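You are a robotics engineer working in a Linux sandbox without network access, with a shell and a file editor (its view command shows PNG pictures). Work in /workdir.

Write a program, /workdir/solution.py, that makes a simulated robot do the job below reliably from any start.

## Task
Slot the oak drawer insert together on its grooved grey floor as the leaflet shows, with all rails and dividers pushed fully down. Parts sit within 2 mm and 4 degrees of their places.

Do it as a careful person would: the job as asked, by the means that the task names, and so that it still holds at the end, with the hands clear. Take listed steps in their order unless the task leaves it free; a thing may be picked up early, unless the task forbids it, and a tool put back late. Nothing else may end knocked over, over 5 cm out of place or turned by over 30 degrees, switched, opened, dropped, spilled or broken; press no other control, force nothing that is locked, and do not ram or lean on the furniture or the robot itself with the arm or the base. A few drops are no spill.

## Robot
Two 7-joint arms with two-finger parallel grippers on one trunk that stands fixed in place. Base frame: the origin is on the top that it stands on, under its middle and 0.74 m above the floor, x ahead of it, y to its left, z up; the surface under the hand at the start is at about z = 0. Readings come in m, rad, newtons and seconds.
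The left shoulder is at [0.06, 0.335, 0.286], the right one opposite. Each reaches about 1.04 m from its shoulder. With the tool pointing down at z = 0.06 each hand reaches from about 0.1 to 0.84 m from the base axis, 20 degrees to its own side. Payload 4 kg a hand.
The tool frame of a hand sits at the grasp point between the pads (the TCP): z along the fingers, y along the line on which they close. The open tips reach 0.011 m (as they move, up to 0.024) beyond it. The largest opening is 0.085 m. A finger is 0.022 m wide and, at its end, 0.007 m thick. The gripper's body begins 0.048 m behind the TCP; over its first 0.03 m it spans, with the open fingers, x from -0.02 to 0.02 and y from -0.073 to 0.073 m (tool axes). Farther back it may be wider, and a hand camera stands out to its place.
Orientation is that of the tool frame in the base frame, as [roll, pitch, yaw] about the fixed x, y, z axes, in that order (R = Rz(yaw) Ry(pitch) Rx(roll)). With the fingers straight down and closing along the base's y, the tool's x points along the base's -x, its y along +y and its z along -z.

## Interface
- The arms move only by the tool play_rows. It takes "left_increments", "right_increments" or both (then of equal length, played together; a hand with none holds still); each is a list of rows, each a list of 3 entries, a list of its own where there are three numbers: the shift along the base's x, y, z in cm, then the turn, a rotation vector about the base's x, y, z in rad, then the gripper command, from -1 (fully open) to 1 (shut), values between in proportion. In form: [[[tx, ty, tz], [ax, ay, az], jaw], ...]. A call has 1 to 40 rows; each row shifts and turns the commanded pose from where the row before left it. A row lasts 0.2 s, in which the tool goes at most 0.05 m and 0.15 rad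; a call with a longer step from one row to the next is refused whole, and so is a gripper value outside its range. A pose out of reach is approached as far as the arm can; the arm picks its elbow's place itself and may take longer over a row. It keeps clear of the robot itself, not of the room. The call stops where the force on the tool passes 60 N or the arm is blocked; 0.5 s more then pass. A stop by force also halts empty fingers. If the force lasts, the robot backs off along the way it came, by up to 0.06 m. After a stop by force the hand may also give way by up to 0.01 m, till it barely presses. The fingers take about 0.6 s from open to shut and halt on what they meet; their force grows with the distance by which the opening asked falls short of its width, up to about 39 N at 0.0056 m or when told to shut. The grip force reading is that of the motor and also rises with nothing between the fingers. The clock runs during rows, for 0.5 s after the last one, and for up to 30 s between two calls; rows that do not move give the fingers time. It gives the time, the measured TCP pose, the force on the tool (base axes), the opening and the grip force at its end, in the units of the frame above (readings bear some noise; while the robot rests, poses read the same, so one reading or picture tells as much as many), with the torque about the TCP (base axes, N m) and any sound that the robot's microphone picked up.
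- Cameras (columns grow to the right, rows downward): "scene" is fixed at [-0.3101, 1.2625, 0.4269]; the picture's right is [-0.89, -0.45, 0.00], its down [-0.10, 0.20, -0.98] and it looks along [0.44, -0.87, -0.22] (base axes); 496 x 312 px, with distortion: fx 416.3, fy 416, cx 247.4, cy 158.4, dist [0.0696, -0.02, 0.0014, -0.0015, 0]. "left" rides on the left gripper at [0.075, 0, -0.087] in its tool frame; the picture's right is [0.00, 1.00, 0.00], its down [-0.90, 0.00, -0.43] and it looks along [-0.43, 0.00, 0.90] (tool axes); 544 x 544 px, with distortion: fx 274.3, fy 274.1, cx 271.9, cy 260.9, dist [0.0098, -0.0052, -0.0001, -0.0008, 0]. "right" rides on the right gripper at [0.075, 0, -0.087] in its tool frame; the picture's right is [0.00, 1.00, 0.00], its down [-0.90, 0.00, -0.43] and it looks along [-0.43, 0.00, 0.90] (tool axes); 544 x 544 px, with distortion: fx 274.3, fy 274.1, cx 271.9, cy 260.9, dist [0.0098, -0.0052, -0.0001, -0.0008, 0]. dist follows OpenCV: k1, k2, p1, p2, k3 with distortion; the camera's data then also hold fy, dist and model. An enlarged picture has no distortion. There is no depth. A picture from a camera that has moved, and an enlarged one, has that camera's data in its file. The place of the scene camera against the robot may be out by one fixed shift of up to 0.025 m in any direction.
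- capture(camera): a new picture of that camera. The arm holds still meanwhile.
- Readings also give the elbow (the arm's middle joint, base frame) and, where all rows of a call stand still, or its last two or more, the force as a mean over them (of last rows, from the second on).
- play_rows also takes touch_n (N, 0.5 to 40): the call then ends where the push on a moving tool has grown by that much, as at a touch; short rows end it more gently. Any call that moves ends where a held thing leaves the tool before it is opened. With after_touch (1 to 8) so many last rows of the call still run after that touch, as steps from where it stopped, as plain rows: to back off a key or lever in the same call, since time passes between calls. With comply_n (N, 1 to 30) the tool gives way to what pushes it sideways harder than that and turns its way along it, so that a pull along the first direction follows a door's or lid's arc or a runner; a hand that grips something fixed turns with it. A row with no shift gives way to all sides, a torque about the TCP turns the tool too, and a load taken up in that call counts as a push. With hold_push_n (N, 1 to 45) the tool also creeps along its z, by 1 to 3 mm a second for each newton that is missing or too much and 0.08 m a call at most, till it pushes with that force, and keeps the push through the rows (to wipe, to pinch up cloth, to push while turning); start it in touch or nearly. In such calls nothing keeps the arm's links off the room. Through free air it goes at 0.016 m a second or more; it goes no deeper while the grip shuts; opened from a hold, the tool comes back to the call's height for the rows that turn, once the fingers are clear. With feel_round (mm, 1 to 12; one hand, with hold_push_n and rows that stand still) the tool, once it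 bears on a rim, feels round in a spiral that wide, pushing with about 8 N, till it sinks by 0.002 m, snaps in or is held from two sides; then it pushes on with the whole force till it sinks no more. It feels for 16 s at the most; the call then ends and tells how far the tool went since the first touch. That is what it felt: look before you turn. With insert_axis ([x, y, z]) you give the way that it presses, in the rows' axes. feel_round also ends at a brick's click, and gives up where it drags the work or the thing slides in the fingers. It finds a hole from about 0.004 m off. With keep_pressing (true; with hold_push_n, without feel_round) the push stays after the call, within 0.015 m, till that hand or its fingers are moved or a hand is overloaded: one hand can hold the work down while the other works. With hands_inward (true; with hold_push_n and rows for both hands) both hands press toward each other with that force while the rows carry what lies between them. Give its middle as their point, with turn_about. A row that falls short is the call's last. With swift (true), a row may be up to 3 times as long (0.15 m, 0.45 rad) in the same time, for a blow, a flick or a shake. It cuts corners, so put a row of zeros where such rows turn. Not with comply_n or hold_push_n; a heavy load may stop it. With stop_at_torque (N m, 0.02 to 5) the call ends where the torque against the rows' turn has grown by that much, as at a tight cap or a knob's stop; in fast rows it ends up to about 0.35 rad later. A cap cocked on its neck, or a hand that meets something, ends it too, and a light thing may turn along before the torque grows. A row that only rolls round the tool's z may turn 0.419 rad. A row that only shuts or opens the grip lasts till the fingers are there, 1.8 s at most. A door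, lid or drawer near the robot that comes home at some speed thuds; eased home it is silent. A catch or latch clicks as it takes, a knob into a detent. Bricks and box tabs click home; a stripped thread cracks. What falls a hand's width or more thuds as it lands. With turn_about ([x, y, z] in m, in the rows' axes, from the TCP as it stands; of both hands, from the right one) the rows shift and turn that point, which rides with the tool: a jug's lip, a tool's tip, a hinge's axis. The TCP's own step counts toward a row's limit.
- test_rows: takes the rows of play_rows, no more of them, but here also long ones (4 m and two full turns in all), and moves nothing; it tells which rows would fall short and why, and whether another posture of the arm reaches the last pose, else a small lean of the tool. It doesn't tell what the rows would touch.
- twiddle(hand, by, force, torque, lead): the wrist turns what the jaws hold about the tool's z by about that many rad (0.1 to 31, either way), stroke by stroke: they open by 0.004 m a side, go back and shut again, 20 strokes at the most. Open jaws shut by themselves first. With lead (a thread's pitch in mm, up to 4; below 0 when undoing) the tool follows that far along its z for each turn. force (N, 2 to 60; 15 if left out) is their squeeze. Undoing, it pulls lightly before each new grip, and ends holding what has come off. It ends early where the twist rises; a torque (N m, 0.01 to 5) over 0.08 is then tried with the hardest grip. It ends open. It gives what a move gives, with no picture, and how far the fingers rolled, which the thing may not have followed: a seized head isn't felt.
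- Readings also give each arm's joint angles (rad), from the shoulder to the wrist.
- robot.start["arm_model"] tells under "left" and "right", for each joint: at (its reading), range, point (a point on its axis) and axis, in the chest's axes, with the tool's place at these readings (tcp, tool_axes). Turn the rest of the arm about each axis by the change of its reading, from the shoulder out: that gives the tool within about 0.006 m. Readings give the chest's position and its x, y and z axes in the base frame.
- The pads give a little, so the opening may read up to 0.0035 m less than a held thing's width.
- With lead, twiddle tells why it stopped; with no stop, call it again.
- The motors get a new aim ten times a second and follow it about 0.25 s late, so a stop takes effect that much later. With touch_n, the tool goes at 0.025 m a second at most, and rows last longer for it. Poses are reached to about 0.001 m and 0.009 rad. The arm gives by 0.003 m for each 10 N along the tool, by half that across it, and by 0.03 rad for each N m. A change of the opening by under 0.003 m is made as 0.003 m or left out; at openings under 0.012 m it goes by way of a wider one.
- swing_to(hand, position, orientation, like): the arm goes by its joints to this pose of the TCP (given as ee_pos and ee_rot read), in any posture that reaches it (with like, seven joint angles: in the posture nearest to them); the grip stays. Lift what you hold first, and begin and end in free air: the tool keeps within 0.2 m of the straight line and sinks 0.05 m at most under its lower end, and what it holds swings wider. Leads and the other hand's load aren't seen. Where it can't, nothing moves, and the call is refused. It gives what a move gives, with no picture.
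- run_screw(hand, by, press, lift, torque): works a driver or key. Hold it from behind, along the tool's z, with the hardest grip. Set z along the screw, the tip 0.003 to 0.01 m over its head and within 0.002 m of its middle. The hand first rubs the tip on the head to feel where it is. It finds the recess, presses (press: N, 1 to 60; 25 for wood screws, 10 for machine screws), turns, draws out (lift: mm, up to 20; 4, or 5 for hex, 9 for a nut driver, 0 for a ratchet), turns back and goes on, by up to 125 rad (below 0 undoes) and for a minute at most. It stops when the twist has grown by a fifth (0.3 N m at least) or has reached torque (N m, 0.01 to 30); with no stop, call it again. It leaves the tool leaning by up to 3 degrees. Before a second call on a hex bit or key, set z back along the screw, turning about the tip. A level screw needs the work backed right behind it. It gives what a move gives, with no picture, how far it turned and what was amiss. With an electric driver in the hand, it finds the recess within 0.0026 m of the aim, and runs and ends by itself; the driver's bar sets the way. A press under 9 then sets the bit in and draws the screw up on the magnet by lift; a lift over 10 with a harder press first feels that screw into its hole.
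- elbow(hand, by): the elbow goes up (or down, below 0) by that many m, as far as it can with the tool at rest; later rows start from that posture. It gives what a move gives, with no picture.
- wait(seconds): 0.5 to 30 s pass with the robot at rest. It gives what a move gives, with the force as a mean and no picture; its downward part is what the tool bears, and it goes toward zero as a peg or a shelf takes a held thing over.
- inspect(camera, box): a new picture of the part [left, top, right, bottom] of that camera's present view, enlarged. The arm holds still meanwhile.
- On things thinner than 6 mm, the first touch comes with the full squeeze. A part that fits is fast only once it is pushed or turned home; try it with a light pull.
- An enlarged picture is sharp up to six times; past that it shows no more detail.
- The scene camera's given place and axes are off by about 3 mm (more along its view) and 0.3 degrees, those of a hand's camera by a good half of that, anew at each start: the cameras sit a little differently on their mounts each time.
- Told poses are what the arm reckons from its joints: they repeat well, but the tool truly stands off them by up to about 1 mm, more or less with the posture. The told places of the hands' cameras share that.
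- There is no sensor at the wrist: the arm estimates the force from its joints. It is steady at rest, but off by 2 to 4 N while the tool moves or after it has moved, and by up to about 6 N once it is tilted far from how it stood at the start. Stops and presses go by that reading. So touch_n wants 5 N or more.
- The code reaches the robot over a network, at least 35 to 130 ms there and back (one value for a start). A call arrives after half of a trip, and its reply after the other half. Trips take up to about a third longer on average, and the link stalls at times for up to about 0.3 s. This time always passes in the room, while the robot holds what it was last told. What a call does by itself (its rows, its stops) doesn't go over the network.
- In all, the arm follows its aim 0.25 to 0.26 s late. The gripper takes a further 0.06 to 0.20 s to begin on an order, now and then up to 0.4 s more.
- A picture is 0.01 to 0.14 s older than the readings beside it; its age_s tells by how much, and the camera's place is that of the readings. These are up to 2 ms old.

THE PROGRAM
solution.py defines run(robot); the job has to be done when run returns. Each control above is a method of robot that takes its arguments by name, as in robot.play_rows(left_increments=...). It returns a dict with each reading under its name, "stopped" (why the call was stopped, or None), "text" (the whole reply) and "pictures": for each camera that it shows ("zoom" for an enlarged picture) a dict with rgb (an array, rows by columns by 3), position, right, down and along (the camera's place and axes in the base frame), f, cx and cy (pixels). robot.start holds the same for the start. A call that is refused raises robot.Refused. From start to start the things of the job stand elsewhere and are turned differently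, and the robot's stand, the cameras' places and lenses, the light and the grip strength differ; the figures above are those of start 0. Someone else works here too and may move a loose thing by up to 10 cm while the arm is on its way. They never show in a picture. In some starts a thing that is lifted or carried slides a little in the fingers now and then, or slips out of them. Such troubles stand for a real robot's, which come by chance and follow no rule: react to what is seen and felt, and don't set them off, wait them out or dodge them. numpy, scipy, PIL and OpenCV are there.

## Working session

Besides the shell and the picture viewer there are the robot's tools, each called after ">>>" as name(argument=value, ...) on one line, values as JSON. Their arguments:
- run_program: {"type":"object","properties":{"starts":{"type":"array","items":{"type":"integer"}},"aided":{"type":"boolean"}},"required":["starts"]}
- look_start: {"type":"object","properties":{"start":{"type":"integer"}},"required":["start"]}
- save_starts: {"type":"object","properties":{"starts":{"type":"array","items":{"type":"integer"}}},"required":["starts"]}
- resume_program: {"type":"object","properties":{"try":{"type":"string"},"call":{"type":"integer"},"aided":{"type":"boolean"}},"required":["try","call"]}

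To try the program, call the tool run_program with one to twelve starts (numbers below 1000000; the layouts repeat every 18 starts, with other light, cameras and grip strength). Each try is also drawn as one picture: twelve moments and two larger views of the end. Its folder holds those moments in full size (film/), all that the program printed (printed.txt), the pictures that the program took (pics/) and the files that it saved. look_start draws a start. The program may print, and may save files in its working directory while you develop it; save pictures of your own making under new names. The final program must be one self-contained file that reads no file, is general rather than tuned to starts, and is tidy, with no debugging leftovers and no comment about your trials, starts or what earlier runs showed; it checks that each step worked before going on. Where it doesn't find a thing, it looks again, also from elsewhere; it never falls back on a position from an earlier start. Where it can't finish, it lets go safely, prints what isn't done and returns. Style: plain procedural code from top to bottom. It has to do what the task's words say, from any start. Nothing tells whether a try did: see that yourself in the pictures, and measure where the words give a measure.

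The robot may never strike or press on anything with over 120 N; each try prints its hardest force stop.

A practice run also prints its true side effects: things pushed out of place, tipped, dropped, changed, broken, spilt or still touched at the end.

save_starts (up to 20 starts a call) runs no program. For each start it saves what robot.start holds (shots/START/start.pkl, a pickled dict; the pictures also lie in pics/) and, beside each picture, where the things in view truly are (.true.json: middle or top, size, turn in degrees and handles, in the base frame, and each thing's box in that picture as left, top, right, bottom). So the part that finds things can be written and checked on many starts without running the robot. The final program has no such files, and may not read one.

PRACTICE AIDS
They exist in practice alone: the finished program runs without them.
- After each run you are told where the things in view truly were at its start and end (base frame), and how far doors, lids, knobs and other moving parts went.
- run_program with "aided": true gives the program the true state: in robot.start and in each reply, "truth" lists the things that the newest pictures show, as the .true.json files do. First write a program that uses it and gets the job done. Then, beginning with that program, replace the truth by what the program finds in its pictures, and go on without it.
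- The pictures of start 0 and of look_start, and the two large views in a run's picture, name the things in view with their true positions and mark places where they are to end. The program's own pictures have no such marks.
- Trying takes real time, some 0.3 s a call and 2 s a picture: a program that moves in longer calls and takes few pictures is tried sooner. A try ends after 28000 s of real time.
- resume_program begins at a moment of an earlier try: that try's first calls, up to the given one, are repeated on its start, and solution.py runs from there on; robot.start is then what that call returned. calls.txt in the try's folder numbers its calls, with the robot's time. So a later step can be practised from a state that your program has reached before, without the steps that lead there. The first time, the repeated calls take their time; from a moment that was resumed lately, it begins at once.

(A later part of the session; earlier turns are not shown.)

```bash
cd /workdir; cat summ.py; python3 summ.py 2>&1 | head -260
```

```text
import json,glob,pickle,sys
for s in range(18):
    T={}
    allt=[]
    for c in ['scene','left','right']:
        for t in json.load(open(f'shots/{s}/pics/000_{c}.true.json'))['things']:
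            k=(t['name'],tuple(t['centre']))
            if k not in T: T[k]=t
    d=pickle.load(open(f'shots/{s}/start.pkl','rb'))
    print('==',s,d['left_ee_pos'],d['right_ee_pos'],d['chest position'], d['pictures']['scene']['position'])
    for k,t in T.items():
        print('   ',t['name'],t['centre'],t.get('size'),t.get('yaw'),t.get('tilt'),t.get('foot_top_z'))
== 0 [0.4258, 0.1746, 0.3319] [0.4396, -0.1366, 0.3192] [0.0, 0.0002, 0.2859] [-0.3101  1.2625  0.4269]
    grooved insert floor [0.344, 0.068, 0.006] [0.3, 0.224, 0.012] -91.0 0 [0.0, 0.012]
    cross rail [0.42, -0.19, 0.034] [0.212, 0.012, 0.049] 0.0 0 [0.009, 0.058]
    cross rail [0.42, -0.24, 0.034] [0.212, 0.012, 0.049] 0.0 0 [0.009, 0.058]
    cross rail [0.42, -0.29, 0.034] [0.212, 0.012, 0.049] 0.0 0 [0.009, 0.058]
    long rail [0.392, 0.478, 0.032] [0.296, 0.012, 0.045] -1.0 0 [0.009, 0.054]
    long rail [0.39, 0.428, 0.032] [0.296, 0.012, 0.045] -1.0 0 [0.009, 0.054]
    long rail [0.389, 0.378, 0.032] [0.296, 0.012, 0.045] -1.0 0 [0.009, 0.054]
    long rail [0.388, 0.328, 0.032] [0.296, 0.012, 0.045] -1.0 0 [0.009, 0.054]
    short dark divider [0.077, -0.086, 0.023] [0.072, 0.012, 0.045] -114.0 0 [0.0, 0.045]
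    short dark divider [0.114, -0.184, 0.023] [0.072, 0.012, 0.045] -179.0 0 [0.0, 0.045]
    short dark divider [0.22, -0.299, 0.032] [0.072, 0.012, 0.045] 140.0 0 [0.009, 0.054]
    short dark divider [0.241, -0.404, 0.006] [0.072, 0.012, 0.045] 133.0 90 [0.0, 0.012]
    drawer insert leaflet [0.575, 0.065, 0.133] [0.42, 0.193, 0.265] -90.0 0 [0.0, 0.265]
    small carcass door [0.729, -0.111, 0.191] None None None None
    cross rail board [0.375, -0.265, 0.009] [0.21, 0.32, 0.017] -90.0 0 [0.0, 0.017]
    front left foot stem [0.79, 0.04, 0.402] None None None None
== 1 [0.4219, 0.1829, 0.2532] [0.4239, -0.1788, 0.3401] [-0.0001, 0.0001, 0.2858] [-0.1447  1.2615  0.4341]
    grooved insert floor [0.293, 0.058, 0.006] [0.3, 0.224, 0.012] -152.0 0 [0.0, 0.012]
    cross rail [0.472, -0.216, 0.034] [0.212, 0.012, 0.049] 5.0 0 [0.009, 0.058]
    cross rail [0.477, -0.266, 0.034] [0.212, 0.012, 0.049] 5.0 0 [0.009, 0.058]
    cross rail [0.481, -0.316, 0.034] [0.212, 0.012, 0.049] 5.0 0 [0.009, 0.058]
    long rail [0.438, 0.522, 0.023] [0.296, 0.012, 0.045] 0.0 0 [0.0, 0.045]
    long rail [0.493, 0.449, 0.032] [0.296, 0.012, 0.045] -6.0 0 [0.009, 0.054]
    long rail [0.425, 0.37, 0.032] [0.296, 0.012, 0.045] 0.0 0 [0.009, 0.054]
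    long rail [0.425, 0.32, 0.032] [0.296, 0.012, 0.045] 0.0 0 [0.009, 0.054]
    short dark divider [0.11, -0.171, 0.023] [0.072, 0.012, 0.045] 24.0 0 [0.0, 0.045]
    short dark divider [0.309, -0.106, 0.023] [0.072, 0.012, 0.045] 177.0 0 [0.0, 0.045]
    short dark divider [0.458, -0.147, 0.023] [0.072, 0.012, 0.045] 173.0 0 [0.0, 0.045]
    short dark divider [0.481, -0.384, 0.032] [0.072, 0.012, 0.045] -65.0 0 [0.009, 0.054]
    drawer insert leaflet [0.637, 0.06, 0.133] [0.42, 0.193, 0.265] -90.0 0 [0.0, 0.265]
    long rail board [0.425, 0.395, 0.009] [0.21, 0.32, 0.017] -90.0 0 [0.0, 0.017]
    cross rail board [0.434, -0.295, 0.009] [0.21, 0.32, 0.017] -85.0 0 [0.0, 0.017]
    small carcass door [0.779, -0.111, 0.191] None None None None
== 2 [0.417, 0.1935, 0.336] [0.4349, -0.1485, 0.25] [-0.0001, -0.0002, 0.2859] [-0.0709 -0.3406  1.0075]
    grooved insert floor [0.328, 0.167, 0.006] [0.3, 0.224, 0.012] -10.0 0 [0.0, 0.012]
    cross rail [0.46, -0.144, 0.034] [0.212, 0.012, 0.049] -1.0 0 [0.009, 0.058]
    cross rail [0.459, -0.194, 0.034] [0.212, 0.012, 0.049] -1.0 0 [0.009, 0.058]
    cross rail [0.458, -0.244, 0.034] [0.212, 0.012, 0.049] -1.0 0 [0.009, 0.058]
    long rail [0.392, 0.603, 0.011] [0.296, 0.012, 0.045] 167.0 97 [0.0, 0.022]
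    long rail [0.366, 0.488, 0.032] [0.296, 0.012, 0.045] -5.0 0 [0.009, 0.054]
    long rail [0.365, 0.33, 0.023] [0.296, 0.012, 0.045] 180.0 0 [0.0, 0.045]
    long rail [0.357, 0.389, 0.032] [0.296, 0.012, 0.045] -5.0 0 [0.009, 0.054]
    short dark divider [0.23, -0.011, 0.023] [0.072, 0.012, 0.045] 150.0 0 [0.0, 0.045]
    short dark divider [0.298, -0.192, 0.032] [0.072, 0.012, 0.045] -1.0 0 [0.009, 0.054]
    short dark divider [0.502, -0.284, 0.032] [0.072, 0.012, 0.045] -18.0 0 [0.009, 0.054]
    short dark divider [0.446, -0.355, 0.006] [0.072, 0.012, 0.045] 37.0 90 [0.0, 0.012]
    cross rail board [0.414, -0.218, 0.009] [0.21, 0.32, 0.017] -91.0 0 [0.0, 0.017]
    drawer insert leaflet [0.625, 0.115, 0.133] [0.42, 0.193, 0.265] -90.0 0 [0.0, 0.265]
    small carcass door [0.779, -0.061, 0.191] None None None None
    long rail board [0.364, 0.463, 0.009] [0.21, 0.32, 0.017] -95.0 0 [0.0, 0.017]
== 3 [0.3792, 0.2596, 0.3465] [0.4397, -0.134, 0.3076] [-0.0, -0.0001, 0.2859] [-0.3245 -0.653   1.1347]
    grooved insert floor [0.385, 0.121, 0.006] [0.3, 0.224, 0.012] -90.0 0 [0.0, 0.012]
    cross rail [0.437, -0.171, 0.034] [0.212, 0.012, 0.049] 5.0 0 [0.009, 0.058]
    cross rail [0.441, -0.221, 0.034] [0.212, 0.012, 0.049] 5.0 0 [0.009, 0.058]
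    cross rail [0.445, -0.271, 0.034] [0.212, 0.012, 0.049] 5.0 0 [0.009, 0.058]
    long rail [0.425, 0.52, 0.032] [0.296, 0.012, 0.045] 0.0 0 [0.009, 0.054]
    long rail [0.425, 0.47, 0.032] [0.296, 0.012, 0.045] 0.0 0 [0.009, 0.054]
    long rail [0.425, 0.42, 0.032] [0.296, 0.012, 0.045] 0.0 0 [0.009, 0.054]
    long rail [0.348, 0.347, 0.032] [0.296, 0.012, 0.045] -5.0 0 [0.009, 0.054]
    short dark divider [0.199, 0.016, 0.023] [0.072, 0.012, 0.045] -58.0 0 [0.0, 0.045]
    short dark divider [0.209, -0.084, 0.023] [0.072, 0.012, 0.045] 44.0 0 [0.0, 0.045]
    short dark divider [0.245, -0.275, 0.032] [0.072, 0.012, 0.045] -169.0 0 [0.009, 0.054]
    short dark divider [0.454, -0.342, 0.032] [0.072, 0.012, 0.045] 82.0 0 [0.009, 0.054]
    cross rail board [0.399, -0.249, 0.009] [0.21, 0.32, 0.017] -85.0 0 [0.0, 0.017]
    small carcass door [0.779, -0.061, 0.191] None None None None
    drawer insert leaflet [0.631, 0.098, 0.133] [0.42, 0.193, 0.265] -91.0 0 [0.0, 0.265]
    long rail board [0.425, 0.445, 0.009] [0.21, 0.32, 0.017] -90.0 0 [0.0, 0.017]
== 4 [0.481, 0.2525, 0.2931] [0.4514, -0.0872, 0.325] [-0.0001, -0.0, 0.2858] [-0.1256 -1.1124  0.4998]
    grooved insert floor [0.351, 0.12, 0.006] [0.3, 0.224, 0.012] -92.0 0 [0.0, 0.012]
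    cross rail [0.465, -0.176, 0.034] [0.212, 0.012, 0.049] 1.0 0 [0.009, 0.058]
    cross rail [0.466, -0.226, 0.034] [0.212, 0.012, 0.049] 1.0 0 [0.009, 0.058]
    cross rail [0.467, -0.276, 0.034] [0.212, 0.012, 0.049] 1.0 0 [0.009, 0.058]
    long rail [0.449, 0.571, 0.023] [0.296, 0.012, 0.045] 4.0 0 [0.0, 0.045]
    long rail [0.473, 0.511, 0.032] [0.296, 0.012, 0.045] 164.0 0 [0.009, 0.054]
    long rail [0.425, 0.42, 0.032] [0.296, 0.012, 0.045] 0.0 0 [0.009, 0.054]
    long rail [0.425, 0.37, 0.032] [0.296, 0.012, 0.045] 0.0 0 [0.009, 0.054]
    short dark divider [0.28, -0.059, 0.023] [0.072, 0.012, 0.045] -5.0 0 [0.0, 0.045]
    short dark divider [0.378, -0.314, 0.032] [0.072, 0.012, 0.045] -162.0 0 [0.009, 0.054]
    short dark divider [0.234, -0.325, 0.006] [0.072, 0.012, 0.045] 72.0 90 [0.0, 0.012]
    drawer insert leaflet [0.628, 0.088, 0.133] [0.42, 0.193, 0.265] -92.0 0 [0.0, 0.265]
    long rail board [0.425, 0.445, 0.009] [0.21, 0.32, 0.017] -90.0 0 [0.0, 0.017]
    small carcass door [0.779, -0.061, 0.191] None None None None
    cross rail board [0.421, -0.252, 0.009] [0.21, 0.32, 0.017] -89.0 0 [0.0, 0.017]
    front left foot stem [0.84, 0.09, 0.402] None None None None
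== 5 [0.4964, 0.2213, 0.3026] [0.4386, -0.1379, 0.2549] [-0.0001, 0.0, 0.2859] [-0.2029  0.6925  1.2361]
    grooved insert floor [0.284, 0.11, 0.006] [0.3, 0.224, 0.012] 98.0 0 [0.0, 0.012]
    cross rail [0.42, -0.19, 0.034] [0.212, 0.012, 0.049] 0.0 0 [0.009, 0.058]
    cross rail [0.42, -0.24, 0.034] [0.212, 0.012, 0.049] 0.0 0 [0.009, 0.058]
    cross rail [0.42, -0.29, 0.034] [0.212, 0.012, 0.049] 0.0 0 [0.009, 0.058]
    long rail [0.321, 0.478, 0.032] [0.296, 0.012, 0.045] 3.0 0 [0.009, 0.054]
    long rail [0.324, 0.428, 0.032] [0.296, 0.012, 0.045] 3.0 0 [0.009, 0.054]
    long rail [0.326, 0.378, 0.032] [0.296, 0.012, 0.045] 3.0 0 [0.009, 0.054]
    long rail [0.328, 0.328, 0.032] [0.296, 0.012, 0.045] 3.0 0 [0.009, 0.054]
    short dark divider [0.178, -0.246, 0.006] [0.072, 0.012, 0.045] 134.0 90 [0.0, 0.012]
    short dark divider [0.135, -0.135, 0.023] [0.072, 0.012, 0.045] -147.0 0 [0.0, 0.045]
    short dark divider [0.498, -0.346, 0.032] [0.072, 0.012, 0.045] 139.0 0 [0.009, 0.054]
    short dark divider [0.372, -0.357, 0.032] [0.072, 0.012, 0.045] 15.0 0 [0.009, 0.054]
    drawer insert leaflet [0.575, 0.065, 0.133] [0.42, 0.193, 0.265] -90.0 0 [0.0, 0.265]
    cross rail board [0.375, -0.265, 0.009] [0.21, 0.32, 0.017] -90.0 0 [0.0, 0.017]
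    small carcass door [0.729, -0.111, 0.191] None None None None
    front left foot [0.79, 0.04, 0.422] None None None None
== 6 [0.4965, 0.2205, 0.2394] [0.4355, -0.1487, 0.2926] [0.0001, -0.0, 0.2859] [-0.4545 -0.787   1.4132]
    grooved insert floor [0.288, 0.094, 0.006] [0.3, 0.224, 0.012] 140.0 0 [0.0, 0.012]
    cross rail [0.505, -0.146, 0.034] [0.212, 0.012, 0.049] -1.0 0 [0.009, 0.058]
    cross rail [0.504, -0.196, 0.034] [0.212, 0.012, 0.049] -1.0 0 [0.009, 0.058]
    cross rail [0.504, -0.246, 0.034] [0.212, 0.012, 0.049] -1.0 0 [0.009, 0.058]
    long rail [0.402, 0.527, 0.032] [0.296, 0.012, 0.045] 2.0 0 [0.009, 0.054]
    long rail [0.404, 0.477, 0.032] [0.296, 0.012, 0.045] 2.0 0 [0.009, 0.054]
    long rail [0.405, 0.427, 0.032] [0.296, 0.012, 0.045] 2.0 0 [0.009, 0.054]
    long rail [0.407, 0.378, 0.032] [0.296, 0.012, 0.045] 2.0 0 [0.009, 0.054]
    short dark divider [0.21, -0.126, 0.023] [0.072, 0.012, 0.045] 164.0 0 [0.0, 0.045]
    short dark divider [0.271, -0.202, 0.023] [0.072, 0.012, 0.045] 82.0 0 [0.0, 0.045]
    short dark divider [0.511, -0.303, 0.032] [0.072, 0.012, 0.045] 81.0 0 [0.009, 0.054]
    short dark divider [0.418, -0.323, 0.032] [0.072, 0.012, 0.045] -71.0 0 [0.009, 0.054]
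    drawer insert leaflet [0.625, 0.115, 0.133] [0.42, 0.193, 0.265] -90.0 0 [0.0, 0.265]
    cross rail board [0.459, -0.22, 0.009] [0.21, 0.32, 0.017] -91.0 0 [0.0, 0.017]
    long rail board [0.405, 0.452, 0.009] [0.21, 0.32, 0.017] -88.0 0 [0.0, 0.017]
    small carcass door [0.779, -0.061, 0.191] None None None None
== 7 [0.4948, 0.2245, 0.2465] [0.4411, -0.1282, 0.2824] [0.0001, -0.0, 0.2858] [-0.5524  0.9699  1.5005]
    grooved insert floor [0.325, 0.063, 0.006] [0.3, 0.224, 0.012] -93.0 0 [0.0, 0.012]
    cross rail [0.464, -0.229, 0.034] [0.212, 0.012, 0.049] -6.0 0 [0.009, 0.058]
    cross rail [0.459, -0.278, 0.034] [0.212, 0.012, 0.049] -6.0 0 [0.009, 0.058]
    cross rail [0.454, -0.328, 0.034] [0.212, 0.012, 0.049] -6.0 0 [0.009, 0.058]
    long rail [0.296, 0.542, 0.015] [0.296, 0.012, 0.045] 161.0 90 [0.0, 0.029]
    long rail [0.348, 0.429, 0.032] [0.296, 0.012, 0.045] 2.0 0 [0.009, 0.054]
    long rail [0.349, 0.379, 0.032] [0.296, 0.012, 0.045] 2.0 0 [0.009, 0.054]
    long rail [0.351, 0.329, 0.032] [0.296, 0.012, 0.045] 2.0 0 [0.009, 0.054]
    short dark divider [0.25, -0.209, 0.029] [0.072, 0.012, 0.045] 166.0 23 [-0.005, 0.064]
    short dark divider [0.115, -0.048, 0.023] [0.072, 0.012, 0.045] -153.0 0 [0.0, 0.045]
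    short dark divider [0.248, -0.374, 0.032] [0.072, 0.012, 0.045] -108.0 0 [0.009, 0.054]
    short dark divider [0.427, -0.387, 0.032] [0.072, 0.012, 0.045] -106.0 0 [0.009, 0.054]
    drawer insert leaflet [0.575, 0.065, 0.133] [0.42, 0.193, 0.265] -90.0 0 [0.0, 0.265]
    small carcass door [0.729, -0.111, 0.191] None None None None
    cross rail board [0.411, -0.299, 0.009] [0.21, 0.32, 0.017] -96.0 0 [0.0, 0.017]
    long rail board [0.348, 0.404, 0.009] [0.21, 0.32, 0.017] -88.0 0 [0.0, 0.017]
== 8 [0.5377, 0.0777, 0.3133] [0.4633, -0.2846, 0.2669] [0.0001, 0.0001, 0.2857] [-0.0329 -0.3835  0.9859]
    grooved insert floor [0.385, 0.015, 0.006] [0.3, 0.224, 0.012] -89.0 0 [0.0, 0.012]
    cross rail [0.518, -0.279, 0.034] [0.212, 0.012, 0.049] -10.0 0 [0.009, 0.058]
    cross rail [0.51, -0.328, 0.034] [0.212, 0.012, 0.049] -10.0 0 [0.009, 0.058]
    cross rail [0.501, -0.378, 0.034] [0.212, 0.012, 0.049] -10.0 0 [0.009, 0.058]
    long rail [0.323, 0.496, 0.012] [0.296, 0.012, 0.045] -156.0 94 [0.0, 0.024]
    long rail [0.409, 0.377, 0.032] [0.296, 0.012, 0.045] 1.0 0 [0.009, 0.054]
    long rail [0.41, 0.327, 0.032] [0.296, 0.012, 0.045] 1.0 0 [0.009, 0.054]
    long rail [0.3, 0.219, 0.023] [0.296, 0.012, 0.045] 169.0 0 [0.0, 0.045]
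    short dark divider [0.282, -0.165, 0.023] [0.072, 0.012, 0.045] 160.0 0 [0.0, 0.045]
    short dark divider [0.317, -0.3, 0.032] [0.072, 0.012, 0.045] 45.0 0 [0.009, 0.054]
    short dark divider [0.574, -0.419, 0.032] [0.072, 0.012, 0.045] 174.0 0 [0.009, 0.054]
    short dark divider [0.483, -0.442, 0.032] [0.072, 0.012, 0.045] 76.0 0 [0.009, 0.054]
    drawer insert leaflet [0.625, 0.015, 0.133] [0.42, 0.193, 0.265] -90.0 0 [0.0, 0.265]
    cross rail board [0.461, -0.345, 0.009] [0.21, 0.32, 0.017] -100.0 0 [0.0, 0.017]
    small carcass door [0.779, -0.161, 0.191] None None None None
    front right foot stem [0.84, -0.31, 0.402] None None None None
== 9 [0.4097, 0.2091, 0.3426] [0.4239, -0.1779, 0.3084] [0.0, -0.0001, 0.2858] [-0.1877  0.5421  0.839 ]
    grooved insert floor [0.275, 0.067, 0.006] [0.3, 0.224, 0.012] 13.0 0 [0.0, 0.012]
    cross rail [0.47, -0.19, 0.034] [0.212, 0.012, 0.049] 0.0 0 [0.009, 0.058]
    cross rail [0.47, -0.24, 0.034] [0.212, 0.012, 0.049] 0.0 0 [0.009, 0.058]
    cross rail [0.47, -0.29, 0.034] [0.212, 0.012, 0.049] 0.0 0 [0.009, 0.058]
    long rail [0.405, 0.478, 0.032] [0.296, 0.012, 0.045] 2.0 0 [0.009, 0.054]
    long rail [0.407, 0.429, 0.032] [0.296, 0.012, 0.045] 2.0 0 [0.009, 0.054]
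    long rail [0.409, 0.379, 0.032] [0.296, 0.012, 0.045] 2.0 0 [0.009, 0.054]
    long rail [0.411, 0.329, 0.032] [0.296, 0.012, 0.045] 2.0 0 [0.009, 0.054]
    short dark divider [0.116, -0.145, 0.023] [0.072, 0.012, 0.045] -131.0 0 [0.0, 0.045]
    short dark divider [0.268, -0.115, 0.023] [0.072, 0.012, 0.045] 163.0 0 [0.0, 0.045]
    short dark divider [0.349, -0.391, 0.023] [0.072, 0.012, 0.045] -162.0 0 [0.0, 0.045]
    short dark divider [0.245, -0.348, 0.027] [0.072, 0.012, 0.045] 27.0 14 [-0.003, 0.057]
    cross rail board [0.425, -0.265, 0.009] [0.21, 0.32, 0.017] -90.0 0 [0.0, 0.017]
    drawer insert leaflet [0.625, 0.065, 0.133] [0.42, 0.193, 0.265] -90.0 0 [0.0, 0.265]
    small carcass door [0.779, -0.111, 0.191] None None None None
    long rail board [0.408, 0.404, 0.009] [0.21, 0.32, 0.017] -88.0 0 [0.0, 0.017]
== 10 [0.4394, 0.1369, 0.3133] [0.4256, -0.1737, 0.3073] [-0.0002, -0.0001, 0.2857] [-0.4897 -0.9169  0.8255]
    grooved insert floor [0.274, 0.025, 0.006] [0.3, 0.224, 0.012] -35.0 0 [0.0, 0.012]
    cross rail [0.47, -0.24, 0.034] [0.212, 0.012, 0.049] 0.0 0 [0.009, 0.058]
    cross rail [0.47, -0.29, 0.034] [0.212, 0.012, 0.049] 0.0 0 [0.009, 0.058]
    cross rail [0.47, -0.34, 0.034] [0.212, 0.012, 0.049] 0.0 0 [0.009, 0.058]
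    long rail [0.425, 0.42, 0.032] [0.296, 0.012, 0.045] 0.0 0 [0.009, 0.054]
    long rail [0.425, 0.37, 0.032] [0.296, 0.012, 0.045] 0.0 0 [0.009, 0.054]
    long rail [0.425, 0.32, 0.032] [0.296, 0.012, 0.045] 0.0 0 [0.009, 0.054]
    long rail [0.474, 0.345, 0.032] [0.296, 0.012, 0.045] -180.0 0 [0.009, 0.054]
    short dark divider [0.291, -0.194, 0.023] [0.072, 0.012, 0.045] 176.0 0 [0.0, 0.045]
    short dark divider [0.171, -0.139, 0.023] [0.072, 0.012, 0.045] 122.0 0 [0.0, 0.045]
    short dark divider [0.384, -0.444, 0.027] [0.072, 0.012, 0.045] 110.0 12 [-0.003, 0.057]
    short dark divider [0.527, -0.377, 0.032] [0.072, 0.012, 0.045] -179.0 0 [0.009, 0.054]
    drawer insert leaflet [0.625, 0.015, 0.133] [0.42, 0.193, 0.265] -90.0 0 [0.0, 0.265]
    cross rail board [0.425, -0.315, 0.009] [0.21, 0.32, 0.017] -90.0 0 [0.0, 0.017]
    small carcass door [0.779, -0.161, 0.191] None None None None
    long rail board [0.425, 0.345, 0.009] [0.21, 0.32, 0.017] -90.0 0 [0.0, 0.017]
== 11 [0.4132, 0.2038, 0.3147] [0.4332, -0.1542, 0.2673] [-0.0001, 0.0001, 0.2859] [-0.3761  1.2757  1.4251]
    grooved insert floor [0.335, 0.065, 0.006] [0.3, 0.224, 0.012] -89.0 0 [0.0, 0.012]
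    cross rail [0.407, -0.215, 0.034] [0.212, 0.012, 0.049] 6.0 0 [0.009, 0.058]
    cross rail [0.413, -0.265, 0.034] [0.212, 0.012, 0.049] 6.0 0 [0.009, 0.058]
    cross rail [0.418, -0.315, 0.034] [0.212, 0.012, 0.049] 6.0 0 [0.009, 0.058]
    long rail [0.464, 0.55, 0.012] [0.296, 0.012, 0.045] -17.0 95 [0.0, 0.024]
    long rail [0.393, 0.428, 0.032] [0.296, 0.012, 0.045] 2.0 0 [0.009, 0.054]
    long rail [0.394, 0.378, 0.032] [0.296, 0.012, 0.045] 2.0 0 [0.009, 0.054]
    long rail [0.316, 0.299, 0.032] [0.296, 0.012, 0.045] 168.0 0 [0.009, 0.054]
    short dark divider [0.269, -0.118, 0.023] [0.072, 0.012, 0.045] 152.0 0 [0.0, 0.045]
    short dark divider [0.143, -0.038, 0.023] [0.072, 0.012, 0.045] -100.0 0 [0.0, 0.045]
    short dark divider [0.372, -0.379, 0.032] [0.072, 0.012, 0.045] 83.0 0 [0.009, 0.054]
    short dark divider [0.221, -0.375, 0.032] [0.072, 0.012, 0.045] 35.0 0 [0.009, 0.054]
    cross rail board [0.37, -0.294, 0.009] [0.21, 0.32, 0.017] -84.0 0 [0.0, 0.017]
    small carcass door [0.729, -0.111, 0.191] None None None None
    drawer insert leaflet [0.575, 0.065, 0.133] [0.42, 0.193, 0.265] -90.0 0 [0.0, 0.265]
    long rail board [0.393, 0.403, 0.009] [0.21, 0.32, 0.017] -88.0 0 [0.0, 0.017]
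== 12 [0.4176, 0.1932, 0.3255] [0.4273, -0.1702, 0.3172] [0.0001, 0.0, 0.2858] [-0.2602 -0.5537  0.8767]
    grooved insert floor [0.301, 0.047, 0.006] [0.3, 0.224, 0.012] -133.0 0 [0.0, 0.012]
    cross rail [0.453, -0.235, 0.034] [0.212, 0.012, 0.049] 6.0 0 [0.009, 0.058]
    cross rail [0.459, -0.285, 0.034] [0.212, 0.012, 0.049] 6.0 0 [0.009, 0.058]
    cross rail [0.464, -0.335, 0.034] [0.212, 0.012, 0.049] 6.0 0 [0.009, 0.058]
    long rail [0.425, 0.47, 0.032] [0.296, 0.012, 0.045] 0.0 0 [0.009, 0.054]
    long rail [0.425, 0.42, 0.032] [0.296, 0.012, 0.045] 0.0 0 [0.009, 0.054]
    long rail [0.425, 0.37, 0.032] [0.296, 0.012, 0.045] 0.0 0 [0.009, 0.054]
    long rail [0.425, 0.32, 0.032] [0.296, 0.012, 0.045] 0.0 0 [0.009, 0.054]
    short dark divider [0.183, -0.137, 0.023] [0.072, 0.012, 0.045] -18.0 0 [0.0, 0.045]
    short dark divider [0.11, -0.216, 0.023] [0.072, 0.012, 0.045] -63.0 0 [0.0, 0.045]
    short dark divider [0.237, -0.397, 0.006] [0.072, 0.012, 0.045] -69.0 90 [0.0, 0.012]
    short dark divider [0.463, -0.152, 0.023] [0.072, 0.012, 0.045] 7.0 0 [0.0, 0.045]
    cross rail board [0.416, -0.314, 0.009] [0.21, 0.32, 0.017] -84.0 0 [0.0, 0.017]
    drawer insert leaflet [0.626, 0.052, 0.133] [0.42, 0.193, 0.265] -92.0 0 [0.0, 0.265]
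    small carcass door [0.779, -0.111, 0.191] None None None None
    long rail board [0.425, 0.395, 0.009] [0.21, 0.32, 0.017] -90.0 0 [0.0, 0.017]
== 13 [0.4992, 0.2146, 0.2396] [0.4375, -0.142, 0.2527] [0.0002, -0.0, 0.2856] [-0.4611  1.3197  1.2435]
    grooved insert floor [0.293, 0.068, 0.006] [0.3, 0.224, 0.012] -96.0 0 [0.0, 0.012]
    cross rail [0.445, -0.203, 0.034] [0.212, 0.012, 0.049] 1.0 0 [0.009, 0.058]
    cross rail [0.446, -0.253, 0.034] [0.212, 0.012, 0.049] 1.0 0 [0.009, 0.058]
    cross rail [0.447, -0.303, 0.034] [0.212, 0.012, 0.049] 1.0 0 [0.009, 0.058]
    long rail [0.434, 0.497, 0.032] [0.296, 0.012, 0.045] -176.0 0 [0.009, 0.054]
    long rail [0.375, 0.42, 0.032] [0.296, 0.012, 0.045] 0.0 0 [0.009, 0.054]
    long rail [0.375, 0.37, 0.032] [0.296, 0.012, 0.045] 0.0 0 [0.009, 0.054]
    long rail [0.375, 0.32, 0.032] [0.296, 0.012, 0.045] 0.0 0 [0.009, 0.054]
    short dark divider [0.27, -0.155, 0.027] [0.072, 0.012, 0.045] -102.0 13 [-0.003, 0.057]
    short dark divider [0.084, -0.132, 0.023] [0.072, 0.012, 0.045] -148.0 0 [0.0, 0.045]
    short dark divider [0.331, -0.42, 0.006] [0.072, 0.012, 0.045] -149.0 90 [0.0, 0.012]
    short dark divider [0.424, -0.377, 0.032] [0.072, 0.012, 0.045] -143.0 0 [0.009, 0.054]
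    drawer insert leaflet [0.558, 0.061, 0.133] [0.42, 0.193, 0.265] -92.0 0 [0.0, 0.265]
    cross rail board [0.402, -0.279, 0.009] [0.21, 0.32, 0.017] -89.0 0 [0.0, 0.017]
    small carcass door [0.729, -0.111, 0.191] None None None None
    long rail board [0.375, 0.395, 0.009] [0.21, 0.32, 0.017] -90.0 0 [0.0, 0.017]
== 14 [0.5121, 0.3166, 0.2439] [0.4335, -0.1535, 0.3292] [0.0001, 0.0001, 0.2857] [-0.2933  0.6818  1.3013]
    grooved insert floor [0.258, 0.092, 0.006] [0.3, 0.224, 0.012] 26.0 0 [0.0, 0.012]
    cross rail [0.42, -0.19, 0.034] [0.212, 0.012, 0.049] 0.0 0 [0.009, 0.058]
    cross rail [0.42, -0.24, 0.034] [0.212, 0.012, 0.049] 0.0 0 [0.009, 0.058]
    cross rail [0.42, -0.29, 0.034] [0.212, 0.012, 0.049] 0.0 0 [0.009, 0.058]
    long rail [0.441, 0.545, 0.006] [0.296, 0.012, 0.045] 4.0 90 [0.0, 0.012]
    long rail [0.375, 0.42, 0.032] [0.296, 0.012, 0.045] 0.0 0 [0.009, 0.054]
    long rail [0.375, 0.37, 0.032] [0.296, 0.012, 0.045] 0.0 0 [0.009, 0.054]
    long rail [0.375, 0.32, 0.032] [0.296, 0.012, 0.045] 0.0 0 [0.009, 0.054]
    short dark divider [0.145, -0.146, 0.023] [0.072, 0.012, 0.045] -80.0 0 [0.0, 0.045]
    short dark divider [0.209, -0.122, 0.023] [0.072, 0.012, 0.045] -87.0 0 [0.0, 0.045]
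    short dark divider [0.181, -0.298, 0.006] [0.072, 0.012, 0.045] -58.0 90 [0.0, 0.012]
    short dark divider [0.332, -0.394, 0.027] [0.072, 0.012, 0.045] -94.0 12 [-0.003, 0.056]
    long rail board [0.375, 0.395, 0.009] [0.21, 0.32, 0.017] -90.0 0 [0.0, 0.017]
    drawer insert leaflet [0.575, 0.065, 0.133] [0.42, 0.193, 0.265] -90.0 0 [0.0, 0.265]
    small carcass door [0.729, -0.111, 0.191] None None None None
    cross rail board [0.375, -0.265, 0.009] [0.21, 0.32, 0.017] -90.0 0 [0.0, 0.017]
== 15 [0.5324, 0.5141, 0.2429] [0.4568, -0.0548, 0.2595] [-0.0001, 0.0, 0.286] [-0.3026 -0.702   1.5705]
    grooved insert floor [0.304, 0.163, 0.006] [0.3, 0.224, 0.012] -87.0 0 [0.0, 0.012]
    cross rail [0.42, -0.14, 0.034] [0.212, 0.012, 0.049] 0.0 0 [0.009, 0.058]
    cross rail [0.42, -0.19, 0.034] [0.212, 0.012, 0.049] 0.0 0 [0.009, 0.058]
    cross rail [0.42, -0.24, 0.034] [0.212, 0.012, 0.049] 0.0 0 [0.009, 0.058]
```

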